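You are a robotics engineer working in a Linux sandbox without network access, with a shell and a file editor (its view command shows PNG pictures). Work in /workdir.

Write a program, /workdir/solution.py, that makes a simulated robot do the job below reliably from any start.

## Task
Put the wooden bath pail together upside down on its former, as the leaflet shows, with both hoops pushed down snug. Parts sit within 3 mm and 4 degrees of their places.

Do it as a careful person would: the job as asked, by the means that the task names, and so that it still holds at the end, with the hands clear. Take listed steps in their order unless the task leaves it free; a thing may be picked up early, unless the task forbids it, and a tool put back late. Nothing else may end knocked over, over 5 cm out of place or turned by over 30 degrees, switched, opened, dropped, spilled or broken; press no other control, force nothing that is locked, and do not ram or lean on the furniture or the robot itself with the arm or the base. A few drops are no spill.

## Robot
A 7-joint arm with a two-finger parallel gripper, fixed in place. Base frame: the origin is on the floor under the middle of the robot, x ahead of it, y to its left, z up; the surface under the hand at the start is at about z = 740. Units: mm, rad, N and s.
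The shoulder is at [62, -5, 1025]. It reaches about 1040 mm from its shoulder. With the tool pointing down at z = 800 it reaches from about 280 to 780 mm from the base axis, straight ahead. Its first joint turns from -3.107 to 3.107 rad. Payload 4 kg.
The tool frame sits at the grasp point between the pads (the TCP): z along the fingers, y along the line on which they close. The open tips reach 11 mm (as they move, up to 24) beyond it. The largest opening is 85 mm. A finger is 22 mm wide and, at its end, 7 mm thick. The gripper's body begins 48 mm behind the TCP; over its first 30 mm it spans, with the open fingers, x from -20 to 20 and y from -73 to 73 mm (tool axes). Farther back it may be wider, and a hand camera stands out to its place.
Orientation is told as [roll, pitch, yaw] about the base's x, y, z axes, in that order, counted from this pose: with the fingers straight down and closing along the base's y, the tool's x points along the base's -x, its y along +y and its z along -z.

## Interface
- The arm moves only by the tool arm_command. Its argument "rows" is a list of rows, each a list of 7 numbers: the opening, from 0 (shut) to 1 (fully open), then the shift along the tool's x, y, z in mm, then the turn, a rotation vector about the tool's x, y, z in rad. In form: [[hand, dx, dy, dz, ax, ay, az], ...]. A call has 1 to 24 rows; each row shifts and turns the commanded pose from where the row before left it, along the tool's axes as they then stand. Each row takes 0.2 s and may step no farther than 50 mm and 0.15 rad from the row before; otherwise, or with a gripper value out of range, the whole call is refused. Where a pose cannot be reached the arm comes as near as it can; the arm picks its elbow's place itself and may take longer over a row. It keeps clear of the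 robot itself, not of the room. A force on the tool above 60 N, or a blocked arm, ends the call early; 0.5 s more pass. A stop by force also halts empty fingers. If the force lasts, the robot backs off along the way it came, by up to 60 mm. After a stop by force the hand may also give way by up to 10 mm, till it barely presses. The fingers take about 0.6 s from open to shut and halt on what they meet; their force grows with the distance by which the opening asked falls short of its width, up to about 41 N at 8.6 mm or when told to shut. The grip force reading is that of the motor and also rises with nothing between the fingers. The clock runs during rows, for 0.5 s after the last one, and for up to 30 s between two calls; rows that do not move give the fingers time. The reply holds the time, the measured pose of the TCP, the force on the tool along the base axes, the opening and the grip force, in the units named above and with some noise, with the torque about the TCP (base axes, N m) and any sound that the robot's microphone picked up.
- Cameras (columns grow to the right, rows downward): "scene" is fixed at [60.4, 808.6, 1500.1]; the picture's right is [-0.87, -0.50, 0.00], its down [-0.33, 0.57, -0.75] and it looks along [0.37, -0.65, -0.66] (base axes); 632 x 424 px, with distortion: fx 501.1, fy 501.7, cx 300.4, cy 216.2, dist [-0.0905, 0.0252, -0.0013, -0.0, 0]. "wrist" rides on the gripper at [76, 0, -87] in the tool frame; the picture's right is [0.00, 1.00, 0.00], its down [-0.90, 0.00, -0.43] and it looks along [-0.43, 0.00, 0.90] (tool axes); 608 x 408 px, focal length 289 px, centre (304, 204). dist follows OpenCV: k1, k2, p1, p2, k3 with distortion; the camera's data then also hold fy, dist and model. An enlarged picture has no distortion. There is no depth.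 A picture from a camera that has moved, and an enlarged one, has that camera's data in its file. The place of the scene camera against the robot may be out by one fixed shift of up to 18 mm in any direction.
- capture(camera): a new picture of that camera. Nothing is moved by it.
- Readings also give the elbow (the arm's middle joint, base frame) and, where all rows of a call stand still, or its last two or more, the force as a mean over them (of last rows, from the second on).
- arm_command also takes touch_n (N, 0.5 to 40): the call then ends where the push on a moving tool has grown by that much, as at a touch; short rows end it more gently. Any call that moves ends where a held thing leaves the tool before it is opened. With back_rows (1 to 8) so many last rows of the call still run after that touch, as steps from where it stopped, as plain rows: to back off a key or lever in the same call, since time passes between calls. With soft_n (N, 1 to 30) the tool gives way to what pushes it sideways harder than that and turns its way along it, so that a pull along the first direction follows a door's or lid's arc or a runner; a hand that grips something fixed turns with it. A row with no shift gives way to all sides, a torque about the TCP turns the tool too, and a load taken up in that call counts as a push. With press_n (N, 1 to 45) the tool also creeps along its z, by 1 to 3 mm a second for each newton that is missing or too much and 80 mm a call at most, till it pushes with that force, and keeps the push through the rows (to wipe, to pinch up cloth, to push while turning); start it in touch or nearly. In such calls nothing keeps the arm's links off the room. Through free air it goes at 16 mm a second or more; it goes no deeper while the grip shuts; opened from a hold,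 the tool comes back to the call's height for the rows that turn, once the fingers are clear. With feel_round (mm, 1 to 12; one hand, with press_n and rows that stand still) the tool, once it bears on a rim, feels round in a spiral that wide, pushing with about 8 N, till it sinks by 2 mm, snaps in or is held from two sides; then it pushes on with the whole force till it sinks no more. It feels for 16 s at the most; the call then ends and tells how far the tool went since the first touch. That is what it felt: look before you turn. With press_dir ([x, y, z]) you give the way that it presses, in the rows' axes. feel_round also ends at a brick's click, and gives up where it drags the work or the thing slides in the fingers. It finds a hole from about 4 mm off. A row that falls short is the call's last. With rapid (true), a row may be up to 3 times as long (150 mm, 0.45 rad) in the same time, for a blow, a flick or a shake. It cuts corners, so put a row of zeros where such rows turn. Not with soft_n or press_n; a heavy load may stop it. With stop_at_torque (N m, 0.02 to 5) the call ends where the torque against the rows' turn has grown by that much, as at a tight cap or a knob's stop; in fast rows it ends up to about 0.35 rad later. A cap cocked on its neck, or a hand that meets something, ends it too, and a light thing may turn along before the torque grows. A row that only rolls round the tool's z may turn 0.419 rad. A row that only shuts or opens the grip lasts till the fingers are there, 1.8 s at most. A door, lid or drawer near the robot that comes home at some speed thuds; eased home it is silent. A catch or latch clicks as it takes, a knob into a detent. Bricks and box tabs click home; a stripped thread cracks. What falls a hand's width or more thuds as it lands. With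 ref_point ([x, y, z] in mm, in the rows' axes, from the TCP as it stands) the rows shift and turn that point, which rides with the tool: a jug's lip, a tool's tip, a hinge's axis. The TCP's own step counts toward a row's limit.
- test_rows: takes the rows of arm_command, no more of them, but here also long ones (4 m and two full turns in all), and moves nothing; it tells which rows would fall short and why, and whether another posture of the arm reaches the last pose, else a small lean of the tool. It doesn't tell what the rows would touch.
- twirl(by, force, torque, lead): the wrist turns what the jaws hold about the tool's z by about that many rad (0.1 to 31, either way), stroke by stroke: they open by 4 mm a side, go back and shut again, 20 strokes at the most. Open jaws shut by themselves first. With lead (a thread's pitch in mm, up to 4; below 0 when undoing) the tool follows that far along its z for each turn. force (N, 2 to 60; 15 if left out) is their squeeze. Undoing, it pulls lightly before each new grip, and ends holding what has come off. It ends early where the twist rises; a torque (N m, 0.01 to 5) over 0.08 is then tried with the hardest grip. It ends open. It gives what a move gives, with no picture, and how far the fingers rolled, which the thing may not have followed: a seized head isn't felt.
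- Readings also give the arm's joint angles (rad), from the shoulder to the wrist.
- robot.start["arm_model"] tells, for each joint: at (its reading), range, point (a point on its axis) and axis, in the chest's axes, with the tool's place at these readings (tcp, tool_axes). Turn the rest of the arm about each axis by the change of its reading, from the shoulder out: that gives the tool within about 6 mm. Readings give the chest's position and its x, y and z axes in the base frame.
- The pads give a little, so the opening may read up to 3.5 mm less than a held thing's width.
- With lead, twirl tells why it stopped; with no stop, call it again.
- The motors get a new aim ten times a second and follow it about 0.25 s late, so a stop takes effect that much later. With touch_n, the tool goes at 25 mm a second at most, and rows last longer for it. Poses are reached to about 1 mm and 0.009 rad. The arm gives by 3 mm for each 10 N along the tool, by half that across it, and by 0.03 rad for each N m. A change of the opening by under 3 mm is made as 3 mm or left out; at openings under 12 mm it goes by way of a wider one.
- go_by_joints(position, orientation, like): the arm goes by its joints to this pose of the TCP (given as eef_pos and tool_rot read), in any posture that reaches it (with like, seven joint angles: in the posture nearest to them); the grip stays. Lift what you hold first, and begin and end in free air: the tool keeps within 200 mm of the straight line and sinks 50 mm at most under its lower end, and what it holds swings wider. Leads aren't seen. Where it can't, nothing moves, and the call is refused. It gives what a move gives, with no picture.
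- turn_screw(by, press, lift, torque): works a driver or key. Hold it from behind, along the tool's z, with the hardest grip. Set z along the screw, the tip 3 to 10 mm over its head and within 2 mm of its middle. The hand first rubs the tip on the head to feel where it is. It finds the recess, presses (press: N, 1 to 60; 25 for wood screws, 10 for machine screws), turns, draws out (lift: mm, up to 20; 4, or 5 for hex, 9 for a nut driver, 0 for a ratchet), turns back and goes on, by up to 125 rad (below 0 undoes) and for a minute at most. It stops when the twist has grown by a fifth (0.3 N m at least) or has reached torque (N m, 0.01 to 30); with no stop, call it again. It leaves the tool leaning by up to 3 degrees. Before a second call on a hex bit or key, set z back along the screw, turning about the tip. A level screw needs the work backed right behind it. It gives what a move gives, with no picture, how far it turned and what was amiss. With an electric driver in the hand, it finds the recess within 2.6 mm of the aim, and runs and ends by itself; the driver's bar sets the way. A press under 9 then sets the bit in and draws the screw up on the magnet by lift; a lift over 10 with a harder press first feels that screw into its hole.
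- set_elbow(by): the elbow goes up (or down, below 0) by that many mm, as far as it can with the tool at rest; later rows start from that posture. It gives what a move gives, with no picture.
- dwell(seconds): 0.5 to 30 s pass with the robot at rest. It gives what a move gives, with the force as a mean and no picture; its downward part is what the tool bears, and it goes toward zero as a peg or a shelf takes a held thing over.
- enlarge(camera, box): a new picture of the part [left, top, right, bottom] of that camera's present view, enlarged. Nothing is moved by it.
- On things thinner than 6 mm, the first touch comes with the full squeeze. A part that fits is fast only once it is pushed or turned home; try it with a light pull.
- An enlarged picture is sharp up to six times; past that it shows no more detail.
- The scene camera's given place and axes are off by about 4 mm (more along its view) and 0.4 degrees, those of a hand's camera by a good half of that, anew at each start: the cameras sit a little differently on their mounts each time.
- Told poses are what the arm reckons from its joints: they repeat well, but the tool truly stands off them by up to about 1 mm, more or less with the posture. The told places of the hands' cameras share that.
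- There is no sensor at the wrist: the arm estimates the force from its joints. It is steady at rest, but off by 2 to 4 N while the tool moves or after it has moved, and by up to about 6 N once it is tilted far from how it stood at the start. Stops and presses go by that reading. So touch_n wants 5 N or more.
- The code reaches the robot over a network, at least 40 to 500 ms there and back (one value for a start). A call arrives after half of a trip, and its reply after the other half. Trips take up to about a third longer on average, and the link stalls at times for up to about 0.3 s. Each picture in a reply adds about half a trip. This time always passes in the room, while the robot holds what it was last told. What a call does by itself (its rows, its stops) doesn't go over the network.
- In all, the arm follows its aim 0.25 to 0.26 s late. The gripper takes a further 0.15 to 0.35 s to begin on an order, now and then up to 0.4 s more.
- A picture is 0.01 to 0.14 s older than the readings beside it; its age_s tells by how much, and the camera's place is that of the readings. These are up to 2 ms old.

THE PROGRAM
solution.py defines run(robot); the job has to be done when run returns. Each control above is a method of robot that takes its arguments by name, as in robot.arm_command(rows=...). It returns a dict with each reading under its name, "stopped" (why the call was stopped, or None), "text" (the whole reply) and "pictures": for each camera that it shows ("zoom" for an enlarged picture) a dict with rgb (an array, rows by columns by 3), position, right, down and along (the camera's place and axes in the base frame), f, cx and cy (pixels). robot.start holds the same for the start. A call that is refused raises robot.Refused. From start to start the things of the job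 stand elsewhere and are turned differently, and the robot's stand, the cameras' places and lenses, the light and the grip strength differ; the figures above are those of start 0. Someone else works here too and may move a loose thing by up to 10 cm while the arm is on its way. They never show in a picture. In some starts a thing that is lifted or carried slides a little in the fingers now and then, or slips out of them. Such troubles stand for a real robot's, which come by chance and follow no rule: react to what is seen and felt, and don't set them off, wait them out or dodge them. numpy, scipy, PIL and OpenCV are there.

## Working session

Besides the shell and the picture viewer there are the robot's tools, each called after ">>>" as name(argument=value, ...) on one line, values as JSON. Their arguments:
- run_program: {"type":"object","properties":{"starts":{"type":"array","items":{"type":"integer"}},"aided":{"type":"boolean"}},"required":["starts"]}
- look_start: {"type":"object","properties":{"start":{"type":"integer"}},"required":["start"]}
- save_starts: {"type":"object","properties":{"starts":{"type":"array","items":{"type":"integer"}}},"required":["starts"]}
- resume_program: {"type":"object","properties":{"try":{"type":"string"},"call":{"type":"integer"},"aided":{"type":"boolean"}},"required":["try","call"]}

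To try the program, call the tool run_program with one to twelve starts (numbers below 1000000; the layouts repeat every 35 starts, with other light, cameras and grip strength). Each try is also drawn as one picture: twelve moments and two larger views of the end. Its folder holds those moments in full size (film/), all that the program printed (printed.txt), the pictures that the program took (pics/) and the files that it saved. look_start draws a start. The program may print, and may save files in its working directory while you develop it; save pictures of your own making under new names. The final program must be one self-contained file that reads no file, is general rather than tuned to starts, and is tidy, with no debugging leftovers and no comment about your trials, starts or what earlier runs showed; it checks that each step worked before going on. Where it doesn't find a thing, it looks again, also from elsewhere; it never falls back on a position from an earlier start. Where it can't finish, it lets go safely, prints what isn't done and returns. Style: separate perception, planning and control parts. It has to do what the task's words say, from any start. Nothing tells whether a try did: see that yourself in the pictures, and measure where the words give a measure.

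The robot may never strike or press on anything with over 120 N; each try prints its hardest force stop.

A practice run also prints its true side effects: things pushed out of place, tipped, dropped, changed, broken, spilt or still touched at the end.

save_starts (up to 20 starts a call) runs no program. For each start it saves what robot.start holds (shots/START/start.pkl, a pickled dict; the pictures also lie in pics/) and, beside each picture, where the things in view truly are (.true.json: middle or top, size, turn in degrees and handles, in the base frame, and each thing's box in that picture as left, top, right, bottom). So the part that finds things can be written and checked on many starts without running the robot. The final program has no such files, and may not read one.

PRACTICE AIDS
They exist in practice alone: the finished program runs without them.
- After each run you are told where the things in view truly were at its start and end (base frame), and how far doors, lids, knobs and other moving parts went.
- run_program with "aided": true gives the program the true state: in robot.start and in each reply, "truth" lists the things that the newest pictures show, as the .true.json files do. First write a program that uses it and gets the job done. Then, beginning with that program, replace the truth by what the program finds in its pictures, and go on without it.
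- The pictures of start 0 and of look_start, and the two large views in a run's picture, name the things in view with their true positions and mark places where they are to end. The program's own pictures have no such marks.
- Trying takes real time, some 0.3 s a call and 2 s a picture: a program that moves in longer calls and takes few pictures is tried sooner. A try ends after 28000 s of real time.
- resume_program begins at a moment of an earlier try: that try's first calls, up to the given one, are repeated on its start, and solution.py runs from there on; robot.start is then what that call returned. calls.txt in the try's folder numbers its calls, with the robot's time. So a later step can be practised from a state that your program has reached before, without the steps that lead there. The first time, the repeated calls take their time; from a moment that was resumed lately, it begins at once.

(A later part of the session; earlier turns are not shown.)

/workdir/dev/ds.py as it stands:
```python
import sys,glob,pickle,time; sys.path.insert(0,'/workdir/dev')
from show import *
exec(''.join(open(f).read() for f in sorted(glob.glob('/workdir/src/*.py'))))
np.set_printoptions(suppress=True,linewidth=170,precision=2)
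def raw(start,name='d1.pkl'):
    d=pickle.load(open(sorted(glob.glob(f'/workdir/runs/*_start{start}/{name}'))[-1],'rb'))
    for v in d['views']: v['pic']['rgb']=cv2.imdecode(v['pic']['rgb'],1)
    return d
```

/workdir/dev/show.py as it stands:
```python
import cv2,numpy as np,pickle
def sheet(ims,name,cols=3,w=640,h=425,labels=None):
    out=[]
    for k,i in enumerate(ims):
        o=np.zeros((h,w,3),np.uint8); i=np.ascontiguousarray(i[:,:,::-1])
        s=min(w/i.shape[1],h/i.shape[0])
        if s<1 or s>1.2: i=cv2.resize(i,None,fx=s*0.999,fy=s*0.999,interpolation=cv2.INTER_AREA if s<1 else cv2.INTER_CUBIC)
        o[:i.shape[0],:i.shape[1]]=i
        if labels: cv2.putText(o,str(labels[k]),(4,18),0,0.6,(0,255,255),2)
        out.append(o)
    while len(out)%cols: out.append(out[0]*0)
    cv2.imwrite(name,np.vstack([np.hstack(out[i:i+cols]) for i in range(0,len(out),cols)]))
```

View /workdir/v/a.png

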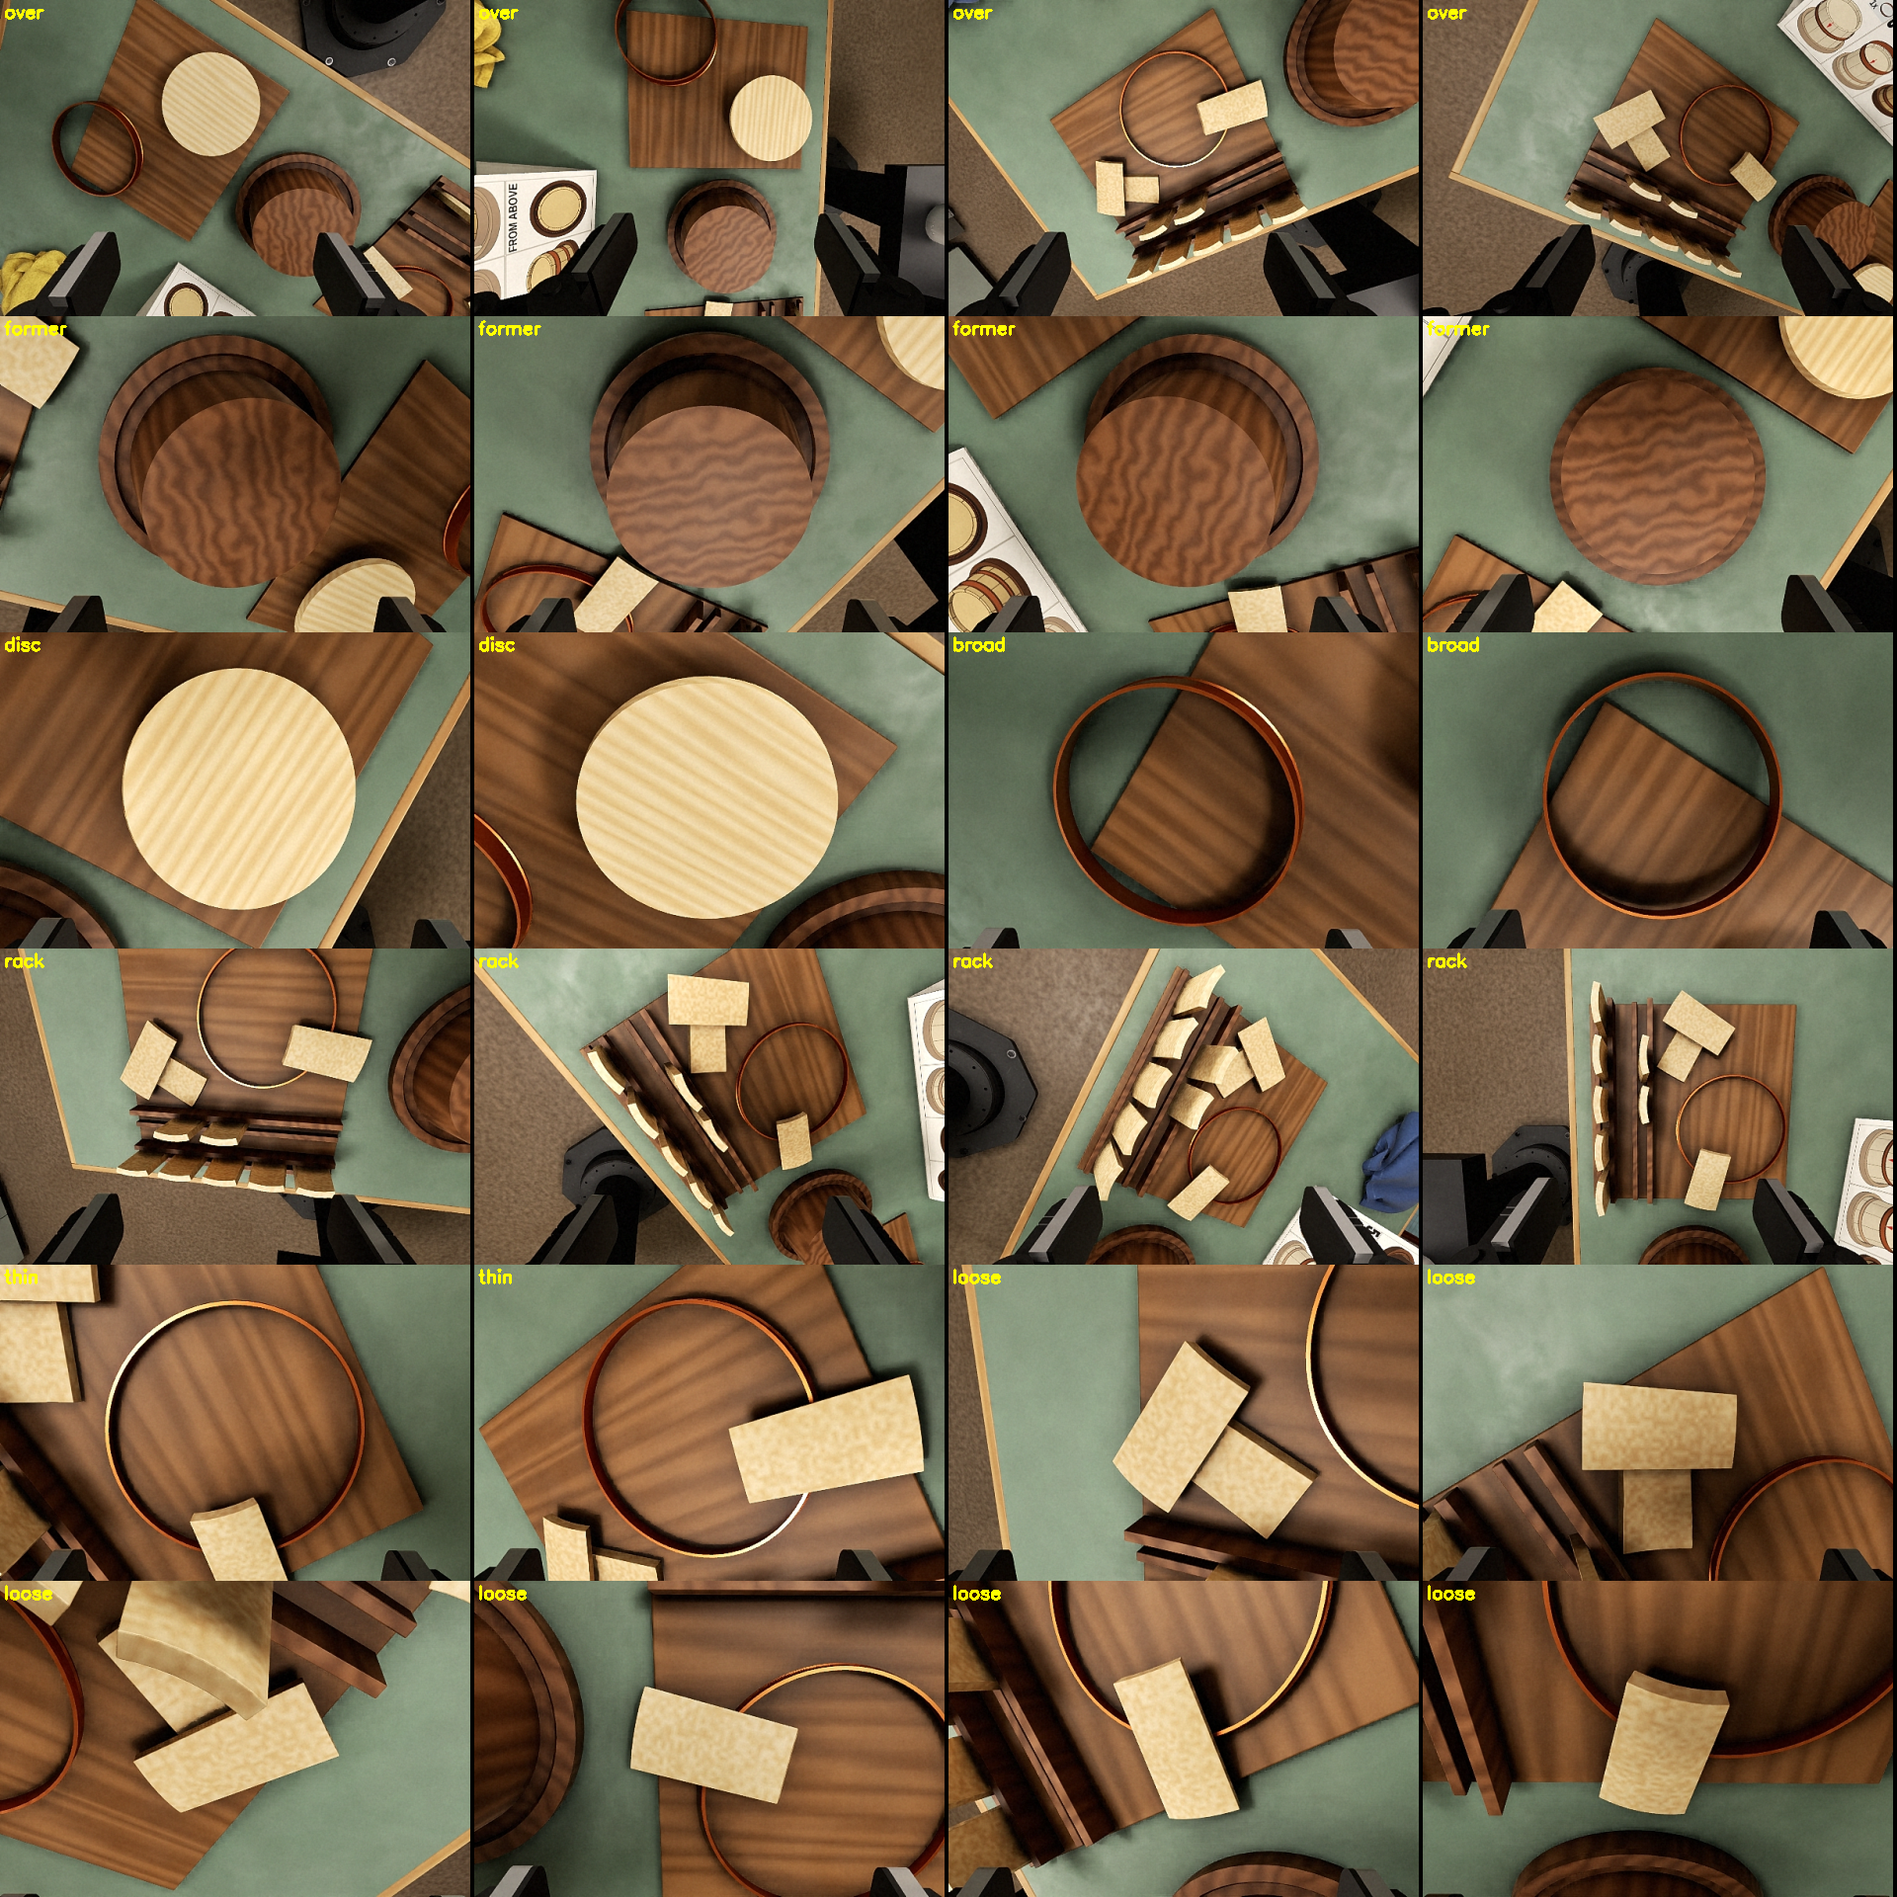

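>>> run_program(starts=[10,18,20,21,26,27,29,33,15,19], aided=true)

```text
start 10: the program ran to its end; ended at 72 s after 48 calls; force stops 0; side effects: none; picture: runs/015_start10/film.png
truly, at the start (base frame, mm): pail former middle [606.0, -49.0, 789.0], turned -93.0 degrees; pail bottom middle [536.0, -319.0, 791.0], turned -89.0 degrees; pail stave middle [471.0, 415.0, 796.0], turned 178.0 degrees; pail stave middle [468.0, 352.0, 796.0], turned 178.0 degrees; pail stave middle [466.0, 289.0, 796.0], turned 178.0 degrees; pail stave middle [463.0, 226.0, 796.0], turned 178.0 degrees; pail stave middle [650.0, 165.0, 753.0], turned -179.0 degrees; pail stave middle [531.0, 412.0, 796.0], turned 178.0 degrees; pail stave middle [528.0, 349.0, 796.0], turned 178.0 degrees; pail stave middle [526.0, 286.0, 796.0], turned 178.0 degrees; pail stave middle [523.0, 223.0, 796.0], turned 178.0 degrees; pail stave middle [610.0, 105.0, 754.0], turned -124.0 degrees; thin copper hoop middle [682.0, 342.0, 752.0], turned 170.0 degrees; broad copper hoop middle [725.0, -391.0, 756.0], turned -166.0 degrees; stave rack middle [602.0, 283.0, 758.0], turned -92.0 degrees
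truly, at the end (base frame, mm): pail former middle [606.0, -49.0, 789.0], turned -93.0 degrees; pail bottom middle [536.0, -319.0, 791.0], turned -89.0 degrees; pail stave middle [471.0, 415.0, 796.0], turned 178.0 degrees; pail stave middle [468.0, 352.0, 796.0], turned 178.0 degrees; pail stave middle [466.0, 289.0, 796.0], turned 178.0 degrees; pail stave middle [463.0, 226.0, 796.0], turned 178.0 degrees; pail stave middle [650.0, 165.0, 753.0], turned -179.0 degrees; pail stave middle [531.0, 412.0, 796.0], turned 178.0 degrees; pail stave middle [528.0, 349.0, 796.0], turned 178.0 degrees; pail stave middle [526.0, 286.0, 796.0], turned 178.0 degrees; pail stave middle [523.0, 223.0, 796.0], turned 178.0 degrees; pail stave middle [610.0, 105.0, 754.0], turned -124.0 degrees; thin copper hoop middle [682.0, 342.0, 752.0], turned 170.0 degrees; broad copper hoop middle [725.0, -391.0, 756.0], turned -166.0 degrees; stave rack middle [602.0, 283.0, 758.0], turned -92.0 degrees; bath pail leaflet middle [1004.0, -16.0, 873.0], turned -105.0 degrees
t 72.0 24 [2.15  0.007 1.329]

start 18: the program ran to its end; ended at 70 s after 42 calls; force stops 0; side effects: none; picture: runs/015_start18/film.png
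truly, at the start (base frame, mm): pail former middle [524.0, 19.0, 789.0], turned 172.0 degrees; pail bottom middle [526.0, -215.0, 791.0], turned -91.0 degrees; pail stave middle [469.0, 436.0, 796.0], turned 180.0 degrees; pail stave middle [469.0, 373.0, 796.0], turned 180.0 degrees; pail stave middle [469.0, 310.0, 796.0], turned 180.0 degrees; pail stave middle [469.0, 247.0, 796.0], turned 180.0 degrees; pail stave middle [620.0, 477.0, 751.0], turned -84.0 degrees; pail stave middle [529.0, 436.0, 796.0], turned 180.0 degrees; pail stave middle [529.0, 373.0, 796.0], turned 180.0 degrees; pail stave middle [529.0, 310.0, 796.0], turned 180.0 degrees; pail stave middle [529.0, 247.0, 796.0], turned 180.0 degrees; pail stave middle [529.0, 184.0, 796.0], turned 180.0 degrees; thin copper hoop middle [678.0, 306.0, 752.0], turned 20.0 degrees; broad copper hoop middle [718.0, -230.0, 756.0], turned -105.0 degrees; stave rack middle [605.0, 310.0, 758.0], turned -90.0 degrees
truly, at the end (base frame, mm): pail former middle [524.0, 19.0, 789.0], turned 172.0 degrees; pail bottom middle [526.0, -215.0, 791.0], turned -91.0 degrees; pail stave middle [469.0, 436.0, 796.0], turned 180.0 degrees; pail stave middle [469.0, 373.0, 796.0], turned 180.0 degrees; pail stave middle [469.0, 310.0, 796.0], turned 180.0 degrees; pail stave middle [469.0, 247.0, 796.0], turned 180.0 degrees; pail stave middle [620.0, 477.0, 751.0], turned -84.0 degrees; pail stave middle [529.0, 436.0, 796.0], turned 180.0 degrees; pail stave middle [529.0, 373.0, 796.0], turned 180.0 degrees; pail stave middle [529.0, 310.0, 796.0], turned 180.0 degrees; pail stave middle [529.0, 247.0, 796.0], turned 180.0 degrees; pail stave middle [529.0, 184.0, 796.0], turned 180.0 degrees; thin copper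 hoop middle [678.0, 306.0, 752.0], turned 20.0 degrees; broad copper hoop middle [718.0, -230.0, 756.0], turned -105.0 degrees; stave rack middle [605.0, 310.0, 758.0], turned -90.0 degrees
t 69.1 21 [1.786 0.008 0.701]

start 20: the program ran to its end; ended at 79 s after 54 calls; force stops 0; side effects: none; picture: runs/015_start20/film.png
truly, at the start (base frame, mm): pail former middle [613.0, 62.0, 789.0], turned -81.0 degrees; pail bottom middle [544.0, -229.0, 791.0], turned -84.0 degrees; pail stave middle [612.0, 440.0, 752.0], turned 90.0 degrees; pail stave middle [493.0, 426.0, 796.0], turned 179.0 degrees; pail stave middle [492.0, 363.0, 796.0], turned 179.0 degrees; pail stave middle [491.0, 300.0, 796.0], turned 179.0 degrees; pail stave middle [434.0, 139.0, 746.0], turned 88.0 degrees; pail stave middle [590.0, 529.0, 768.0], turned 23.0 degrees; pail stave middle [553.0, 425.0, 796.0], turned 179.0 degrees; pail stave middle [552.0, 362.0, 796.0], turned 179.0 degrees; pail stave middle [551.0, 299.0, 796.0], turned 179.0 degrees; pail stave middle [551.0, 236.0, 796.0], turned 179.0 degrees; thin copper hoop middle [694.0, 320.0, 752.0], turned -91.0 degrees; broad copper hoop middle [696.0, -249.0, 756.0], turned 171.0 degrees
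truly, at the end (base frame, mm): pail former middle [613.0, 62.0, 789.0], turned -81.0 degrees; pail bottom middle [544.0, -229.0, 791.0], turned -84.0 degrees; pail stave middle [612.0, 440.0, 752.0], turned 90.0 degrees; pail stave middle [493.0, 426.0, 796.0], turned 179.0 degrees; pail stave middle [492.0, 363.0, 796.0], turned 179.0 degrees; pail stave middle [491.0, 300.0, 796.0], turned 179.0 degrees; pail stave middle [434.0, 139.0, 746.0], turned 88.0 degrees; pail stave middle [590.0, 529.0, 768.0], turned 23.0 degrees; pail stave middle [553.0, 425.0, 796.0], turned 179.0 degrees; pail stave middle [552.0, 362.0, 796.0], turned 179.0 degrees; pail stave middle [551.0, 299.0, 796.0], turned 179.0 degrees; pail stave middle [551.0, 236.0, 796.0], turned 179.0 degrees; thin copper hoop middle [694.0, 320.0, 752.0], turned -91.0 degrees; broad copper hoop middle [696.0, -249.0, 756.0], turned 171.0 degrees; stave rack middle [628.0, 361.0, 758.0], turned -91.0 degrees
t 79.1 27 [1.995 0.007 1.161]

start 21: the program ran to its end; ended at 80 s after 48 calls; force stops 0; side effects: none; picture: runs/015_start21/film.png
truly, at the start (base frame, mm): pail former middle [624.0, -40.0, 789.0], turned -94.0 degrees; pail bottom middle [508.0, -278.0, 791.0], turned -90.0 degrees; pail stave middle [474.0, 385.0, 796.0], turned -177.0 degrees; pail stave middle [478.0, 322.0, 796.0], turned -177.0 degrees; pail stave middle [482.0, 259.0, 796.0], turned -177.0 degrees; pail stave middle [485.0, 196.0, 796.0], turned -177.0 degrees; pail stave middle [441.0, 90.0, 756.0], turned -92.0 degrees; pail stave middle [534.0, 388.0, 796.0], turned -177.0 degrees; pail stave middle [613.0, 372.0, 752.0], turned 81.0 degrees; pail stave middle [541.0, 262.0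, 796.0], turned -177.0 degrees; pail stave middle [545.0, 200.0, 796.0], turned -177.0 degrees; pail stave middle [549.0, 137.0, 796.0], turned -177.0 degrees; thin copper hoop middle [686.0, 230.0, 752.0], turned -87.0 degrees; broad copper hoop middle [704.0, -305.0, 756.0], turned 89.0 degrees; stave rack middle [617.0, 267.0, 758.0], turned -87.0 degrees
truly, at the end (base frame, mm): pail former middle [624.0, -40.0, 789.0], turned -94.0 degrees; pail bottom middle [508.0, -278.0, 791.0], turned -90.0 degrees; pail stave middle [474.0, 385.0, 796.0], turned -177.0 degrees; pail stave middle [478.0, 322.0, 796.0], turned -177.0 degrees; pail stave middle [482.0, 259.0, 796.0], turned -177.0 degrees; pail stave middle [485.0, 196.0, 796.0], turned -177.0 degrees; pail stave middle [441.0, 90.0, 756.0], turned -92.0 degrees; pail stave middle [534.0, 388.0, 796.0], turned -177.0 degrees; pail stave middle [613.0, 372.0, 752.0], turned 81.0 degrees; pail stave middle [541.0, 262.0, 796.0], turned -177.0 degrees; pail stave middle [545.0, 200.0, 796.0], turned -177.0 degrees; pail stave middle [549.0, 137.0, 796.0], turned -177.0 degrees; thin copper hoop middle [686.0, 230.0, 752.0], turned -87.0 degrees; broad copper hoop middle [704.0, -305.0, 756.0], turned 89.0 degrees; stave rack middle [617.0, 267.0, 758.0], turned -87.0 degrees
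t 79.2 24 [2.287 0.007 0.489]

start 26: the program ran to its end; ended at 75 s after 54 calls; force stops 0; side effects: none; picture: runs/015_start26/film.png
truly, at the start (base frame, mm): pail former middle [618.0, 117.0, 789.0], turned -91.0 degrees; pail bottom middle [510.0, -125.0, 791.0], turned -89.0 degrees; pail stave middle [577.0, 559.0, 752.0], turned -70.0 degrees; pail stave middle [503.0, 499.0, 794.0], turned 176.0 degrees; pail stave middle [463.0, 407.0, 796.0], turned 179.0 degrees; pail stave middle [462.0, 344.0, 796.0], turned 179.0 degrees; pail stave middle [651.0, 485.0, 752.0], turned -162.0 degrees; pail stave middle [527.0, 532.0, 796.0], turned 179.0 degrees; pail stave middle [525.0, 469.0, 796.0], turned 179.0 degrees; pail stave middle [523.0, 406.0, 796.0], turned 179.0 degrees; pail stave middle [522.0, 343.0, 796.0], turned 179.0 degrees; pail stave middle [521.0, 280.0, 796.0], turned 179.0 degrees; thin copper hoop middle [664.0, 364.0, 752.0], turned -91.0 degrees; broad copper hoop middle [697.0, -140.0, 756.0], turned -167.0 degrees
truly, at the end (base frame, mm): pail former middle [618.0, 117.0, 789.0], turned -91.0 degrees; pail bottom middle [510.0, -125.0, 791.0], turned -89.0 degrees; pail stave middle [577.0, 559.0, 752.0], turned -70.0 degrees; pail stave middle [503.0, 499.0, 794.0], turned 176.0 degrees; pail stave middle [463.0, 407.0, 796.0], turned 179.0 degrees; pail stave middle [462.0, 344.0, 796.0], turned 179.0 degrees; pail stave middle [651.0, 485.0, 752.0], turned -162.0 degrees; pail stave middle [527.0, 532.0, 796.0], turned 179.0 degrees; pail stave middle [525.0, 469.0, 796.0], turned 179.0 degrees; pail stave middle [523.0, 406.0, 796.0], turned 179.0 degrees; pail stave middle [522.0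, 343.0, 796.0], turned 179.0 degrees; pail stave middle [521.0, 280.0, 796.0], turned 179.0 degrees; thin copper hoop middle [664.0, 364.0, 752.0], turned -91.0 degrees; broad copper hoop middle [697.0, -140.0, 756.0], turned -167.0 degrees; stave rack middle [599.0, 405.0, 758.0], turned -91.0 degrees
t 75.3 27 [2.108 0.007 0.728]

start 27: the program ran to its end; ended at 56 s after 42 calls; force stops 0; side effects: none; picture: runs/015_start27/film.png
truly, at the start (base frame, mm): pail former middle [671.0, -39.0, 789.0], turned -87.0 degrees; pail bottom middle [568.0, -288.0, 791.0], turned -88.0 degrees; pail stave middle [519.0, 386.0, 796.0], turned 180.0 degrees; pail stave middle [519.0, 323.0, 796.0], turned 180.0 degrees; pail stave middle [519.0, 260.0, 796.0], turned 180.0 degrees; pail stave middle [519.0, 197.0, 796.0], turned 180.0 degrees; pail stave middle [519.0, 134.0, 796.0], turned 180.0 degrees; pail stave middle [668.0, 310.0, 762.0], turned -168.0 degrees; pail stave middle [579.0, 323.0, 796.0], turned 180.0 degrees; pail stave middle [579.0, 260.0, 796.0], turned 180.0 degrees; pail stave middle [579.0, 197.0, 796.0], turned 180.0 degrees; pail stave middle [579.0, 134.0, 796.0], turned 180.0 degrees; thin copper hoop middle [765.0, 330.0, 752.0], turned -3.0 degrees; broad copper hoop middle [756.0, -386.0, 756.0], turned -169.0 degrees; hoop board middle [655.0, -331.0, 763.0], turned -88.0 degrees
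truly, at the end (base frame, mm): pail former middle [671.0, -39.0, 789.0], turned -87.0 degrees; pail bottom middle [568.0, -288.0, 791.0], turned -88.0 degrees; pail stave middle [519.0, 386.0, 796.0], turned 180.0 degrees; pail stave middle [519.0, 323.0, 796.0], turned 180.0 degrees; pail stave middle [519.0, 260.0, 796.0], turned 180.0 degrees; pail stave middle [519.0, 197.0, 796.0], turned 180.0 degrees; pail stave middle [519.0, 134.0, 796.0], turned 180.0 degrees; pail stave middle [668.0, 310.0, 762.0], turned -168.0 degrees; pail stave middle [579.0, 323.0, 796.0], turned 180.0 degrees; pail stave middle [579.0, 260.0, 796.0], turned 180.0 degrees; pail stave middle [579.0, 197.0, 796.0], turned 180.0 degrees; pail stave middle [579.0, 134.0, 796.0], turned 180.0 degrees; thin copper hoop middle [765.0, 330.0, 752.0], turned -3.0 degrees; broad copper hoop middle [756.0, -386.0, 756.0], turned -169.0 degrees; stave rack middle [655.0, 260.0, 758.0], turned -90.0 degrees; bath pail leaflet middle [1005.0, -8.0, 873.0], turned -78.0 degrees
t 56.3 21 [1.687 0.007 0.728]

start 29: the program ran to its end; ended at 94 s after 60 calls; force stops 0; side effects: none; picture: runs/015_start29/film.png
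truly, at the start (base frame, mm): pail former middle [570.0, 165.0, 789.0], turned -90.0 degrees; pail bottom middle [457.0, -103.0, 791.0], turned -94.0 degrees; pail stave middle [524.0, 613.0, 752.0], turned -79.0 degrees; pail stave middle [405.0, 535.0, 796.0], turned -179.0 degrees; pail stave middle [406.0, 472.0, 796.0], turned -179.0 degrees; pail stave middle [611.0, 410.0, 762.0], turned 35.0 degrees; pail stave middle [408.0, 346.0, 796.0], turned -179.0 degrees; pail stave middle [464.0, 599.0, 796.0], turned -179.0 degrees; pail stave middle [527.0, 525.0, 757.0], turned 62.0 degrees; pail stave middle [466.0, 473.0, 796.0], turned -179.0 degrees; pail stave middle [467.0, 410.0, 796.0], turned -179.0 degrees; pail stave middle [513.0, 345.0, 752.0], turned 85.0 degrees; thin copper hoop middle [676.0, 439.0, 752.0], turned 90.0 degrees; broad copper hoop middle [681.0, -131.0, 756.0], turned 97.0 degrees; stave rack middle [542.0, 474.0, 758.0], turned -89.0 degrees
truly, at the end (base frame, mm): pail former middle [570.0, 165.0, 789.0], turned -90.0 degrees; pail bottom middle [457.0, -103.0, 791.0], turned -94.0 degrees; pail stave middle [405.0, 535.0, 796.0], turned -179.0 degrees; pail stave middle [406.0, 472.0, 796.0], turned -179.0 degrees; pail stave middle [611.0, 410.0, 762.0], turned 35.0 degrees; pail stave middle [408.0, 346.0, 796.0], turned -179.0 degrees; pail stave middle [464.0, 599.0, 796.0], turned -179.0 degrees; pail stave middle [527.0, 525.0, 757.0], turned 62.0 degrees; pail stave middle [466.0, 473.0, 796.0], turned -179.0 degrees; pail stave middle [467.0, 410.0, 796.0], turned -179.0 degrees; pail stave middle [513.0, 345.0, 752.0], turned 85.0 degrees; thin copper hoop middle [676.0, 439.0, 752.0], turned 90.0 degrees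; broad copper hoop middle [681.0, -131.0, 756.0], turned 97.0 degrees; stave rack middle [542.0, 474.0, 758.0], turned -89.0 degrees
t 93.5 30 [3.147 0.007 0.799]

start 33: the program ran to its end; ended at 68 s after 48 calls; force stops 0; side effects: none; picture: runs/015_start33/film.png
truly, at the start (base frame, mm): pail former middle [480.0, 3.0, 789.0], turned -95.0 degrees; pail bottom middle [408.0, -234.0, 791.0], turned -91.0 degrees; pail stave middle [383.0, 444.0, 796.0], turned -178.0 degrees; pail stave middle [385.0, 382.0, 796.0], turned -178.0 degrees; pail stave middle [387.0, 319.0, 796.0], turned -178.0 degrees; pail stave middle [389.0, 256.0, 796.0], turned -178.0 degrees; pail stave middle [587.0, 417.0, 752.0], turned 152.0 degrees; pail stave middle [512.0, 348.0, 761.0], turned 134.0 degrees; pail stave middle [517.0, 394.0, 766.0], turned 105.0 degrees; pail stave middle [447.0, 321.0, 796.0], turned -178.0 degrees; pail stave middle [449.0, 258.0, 796.0], turned -178.0 degrees; pail stave middle [451.0, 195.0, 796.0], turned -178.0 degrees; thin copper hoop middle [590.0, 285.0, 752.0], turned -88.0 degrees; broad copper hoop middle [628.0, -306.0, 756.0], turned -80.0 degrees; stave rack middle [523.0, 323.0, 758.0], turned -88.0 degrees
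truly, at the end (base frame, mm): pail former middle [480.0, 3.0, 789.0], turned -95.0 degrees; pail bottom middle [408.0, -234.0, 791.0], turned -91.0 degrees; pail stave middle [383.0, 444.0, 796.0], turned -178.0 degrees; pail stave middle [385.0, 382.0, 796.0], turned -178.0 degrees; pail stave middle [387.0, 319.0, 796.0], turned -178.0 degrees; pail stave middle [389.0, 256.0, 796.0], turned -178.0 degrees; pail stave middle [587.0, 417.0, 752.0], turned 152.0 degrees; pail stave middle [512.0, 348.0, 761.0], turned 134.0 degrees; pail stave middle [517.0, 394.0, 766.0], turned 105.0 degrees; pail stave middle [447.0, 321.0, 796.0], turned -178.0 degrees; pail stave middle [449.0, 258.0, 796.0], turned -178.0 degrees; pail stave middle [451.0, 195.0, 796.0], turned -178.0 degrees; thin copper hoop middle [590.0, 285.0, 752.0], turned -88.0 degrees; broad copper hoop middle [628.0, -306.0, 756.0], turned -80.0 degrees; stave rack middle [523.0, 323.0, 758.0], turned -88.0 degrees
t 68.0 24 [2.11  0.007 1.147]

start 15: the program ran to its end; ended at 63 s after 42 calls; force stops 0; side effects: none; picture: runs/015_start15/film.png
truly, at the start (base frame, mm): pail former middle [668.0, 59.0, 789.0], turned -84.0 degrees; pail bottom middle [576.0, -177.0, 791.0], turned -93.0 degrees; pail stave middle [500.0, 485.0, 796.0], turned -173.0 degrees; pail stave middle [507.0, 423.0, 796.0], turned -173.0 degrees; pail stave middle [515.0, 360.0, 796.0], turned -173.0 degrees; pail stave middle [522.0, 298.0, 796.0], turned -173.0 degrees; pail stave middle [530.0, 235.0, 796.0], turned -173.0 degrees; pail stave middle [559.0, 493.0, 796.0], turned -173.0 degrees; pail stave middle [617.0, 511.0, 752.0], turned -108.0 degrees; pail stave middle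 [575.0, 367.0, 796.0], turned -173.0 degrees; pail stave middle [582.0, 305.0, 796.0], turned -173.0 degrees; pail stave middle [590.0, 242.0, 796.0], turned -173.0 degrees; thin copper hoop middle [726.0, 356.0, 752.0], turned 15.0 degrees; broad copper hoop middle [790.0, -311.0, 755.0], turned 83.0 degrees
truly, at the end (base frame, mm): pail former middle [668.0, 59.0, 789.0], turned -84.0 degrees; pail bottom middle [576.0, -177.0, 791.0], turned -93.0 degrees; pail stave middle [500.0, 485.0, 796.0], turned -173.0 degrees; pail stave middle [507.0, 423.0, 796.0], turned -173.0 degrees; pail stave middle [515.0, 360.0, 796.0], turned -173.0 degrees; pail stave middle [522.0, 298.0, 796.0], turned -173.0 degrees; pail stave middle [530.0, 235.0, 796.0], turned -173.0 degrees; pail stave middle [559.0, 493.0, 796.0], turned -173.0 degrees; pail stave middle [617.0, 511.0, 752.0], turned -108.0 degrees; pail stave middle [575.0, 367.0, 796.0], turned -173.0 degrees; pail stave middle [582.0, 305.0, 796.0], turned -173.0 degrees; pail stave middle [590.0, 242.0, 796.0], turned -173.0 degrees; thin copper hoop middle [726.0, 356.0, 752.0], turned 15.0 degrees; broad copper hoop middle [790.0, -311.0, 755.0], turned 83.0 degrees; stave rack middle [650.0, 376.0, 758.0], turned -83.0 degrees
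t 62.3 21 [2.499 0.01  0.726]

start 19: the program ran to its end; ended at 69 s after 43 calls; force stops 0; side effects: none; picture: runs/015_start19/film.png
truly, at the start (base frame, mm): pail former middle [669.0, 52.0, 789.0], turned -92.0 degrees; pail bottom middle [578.0, -190.0, 791.0], turned -84.0 degrees; pail stave middle [509.0, 487.0, 796.0], turned -176.0 degrees; pail stave middle [513.0, 424.0, 796.0], turned -176.0 degrees; pail stave middle [639.0, 455.0, 752.0], turned 124.0 degrees; pail stave middle [521.0, 298.0, 796.0], turned -176.0 degrees; pail stave middle [525.0, 235.0, 796.0], turned -176.0 degrees; pail stave middle [569.0, 491.0, 796.0], turned -176.0 degrees; pail stave middle [573.0, 428.0, 796.0], turned -176.0 degrees; pail stave middle [577.0, 365.0, 796.0], turned -176.0 degrees; pail stave middle [581.0, 302.0, 796.0], turned -176.0 degrees; pail stave middle [585.0, 239.0, 796.0], turned -176.0 degrees; thin copper hoop middle [787.0, 404.0, 752.0], turned 1.0 degrees; broad copper hoop middle [722.0, -202.0, 756.0], turned 25.0 degrees; stave rack middle [653.0, 370.0, 758.0], turned -86.0 degrees
truly, at the end (base frame, mm): pail former middle [669.0, 52.0, 789.0], turned -92.0 degrees; pail bottom middle [578.0, -190.0, 791.0], turned -84.0 degrees; pail stave middle [509.0, 487.0, 796.0], turned -176.0 degrees; pail stave middle [513.0, 424.0, 796.0], turned -176.0 degrees; pail stave middle [639.0, 455.0, 752.0], turned 124.0 degrees; pail stave middle [521.0, 298.0, 796.0], turned -176.0 degrees; pail stave middle [525.0, 235.0, 796.0], turned -176.0 degrees; pail stave middle [569.0, 491.0, 796.0], turned -176.0 degrees; pail stave middle [573.0, 428.0, 796.0], turned -176.0 degrees; pail stave middle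 [577.0, 365.0, 796.0], turned -176.0 degrees; pail stave middle [581.0, 302.0, 796.0], turned -176.0 degrees; pail stave middle [585.0, 239.0, 796.0], turned -176.0 degrees; thin copper hoop middle [787.0, 404.0, 752.0], turned 1.0 degrees; broad copper hoop middle [722.0, -202.0, 756.0], turned 25.0 degrees; stave rack middle [653.0, 370.0, 758.0], turned -86.0 degrees
t 68.9 21 [1.7   0.007 0.785]
```

```bash
cd /workdir && python3 - <<'E'
exec(open('/workdir/dev/ds.py').read())
S=[3,9,25,10,18,20,21,26,27,29,33,15]
ims=[]
for s in S:
    d=raw(s); v=[v for v in d['views'] if v['tag']=='over']; v=max(v,key=lambda v:v['p'][1]); ims.append(v['pic']['rgb'][:330,40:568])
sheet(ims,'/workdir/v/a.png',3,528,330,S)
E
```

```text
(no output)
```

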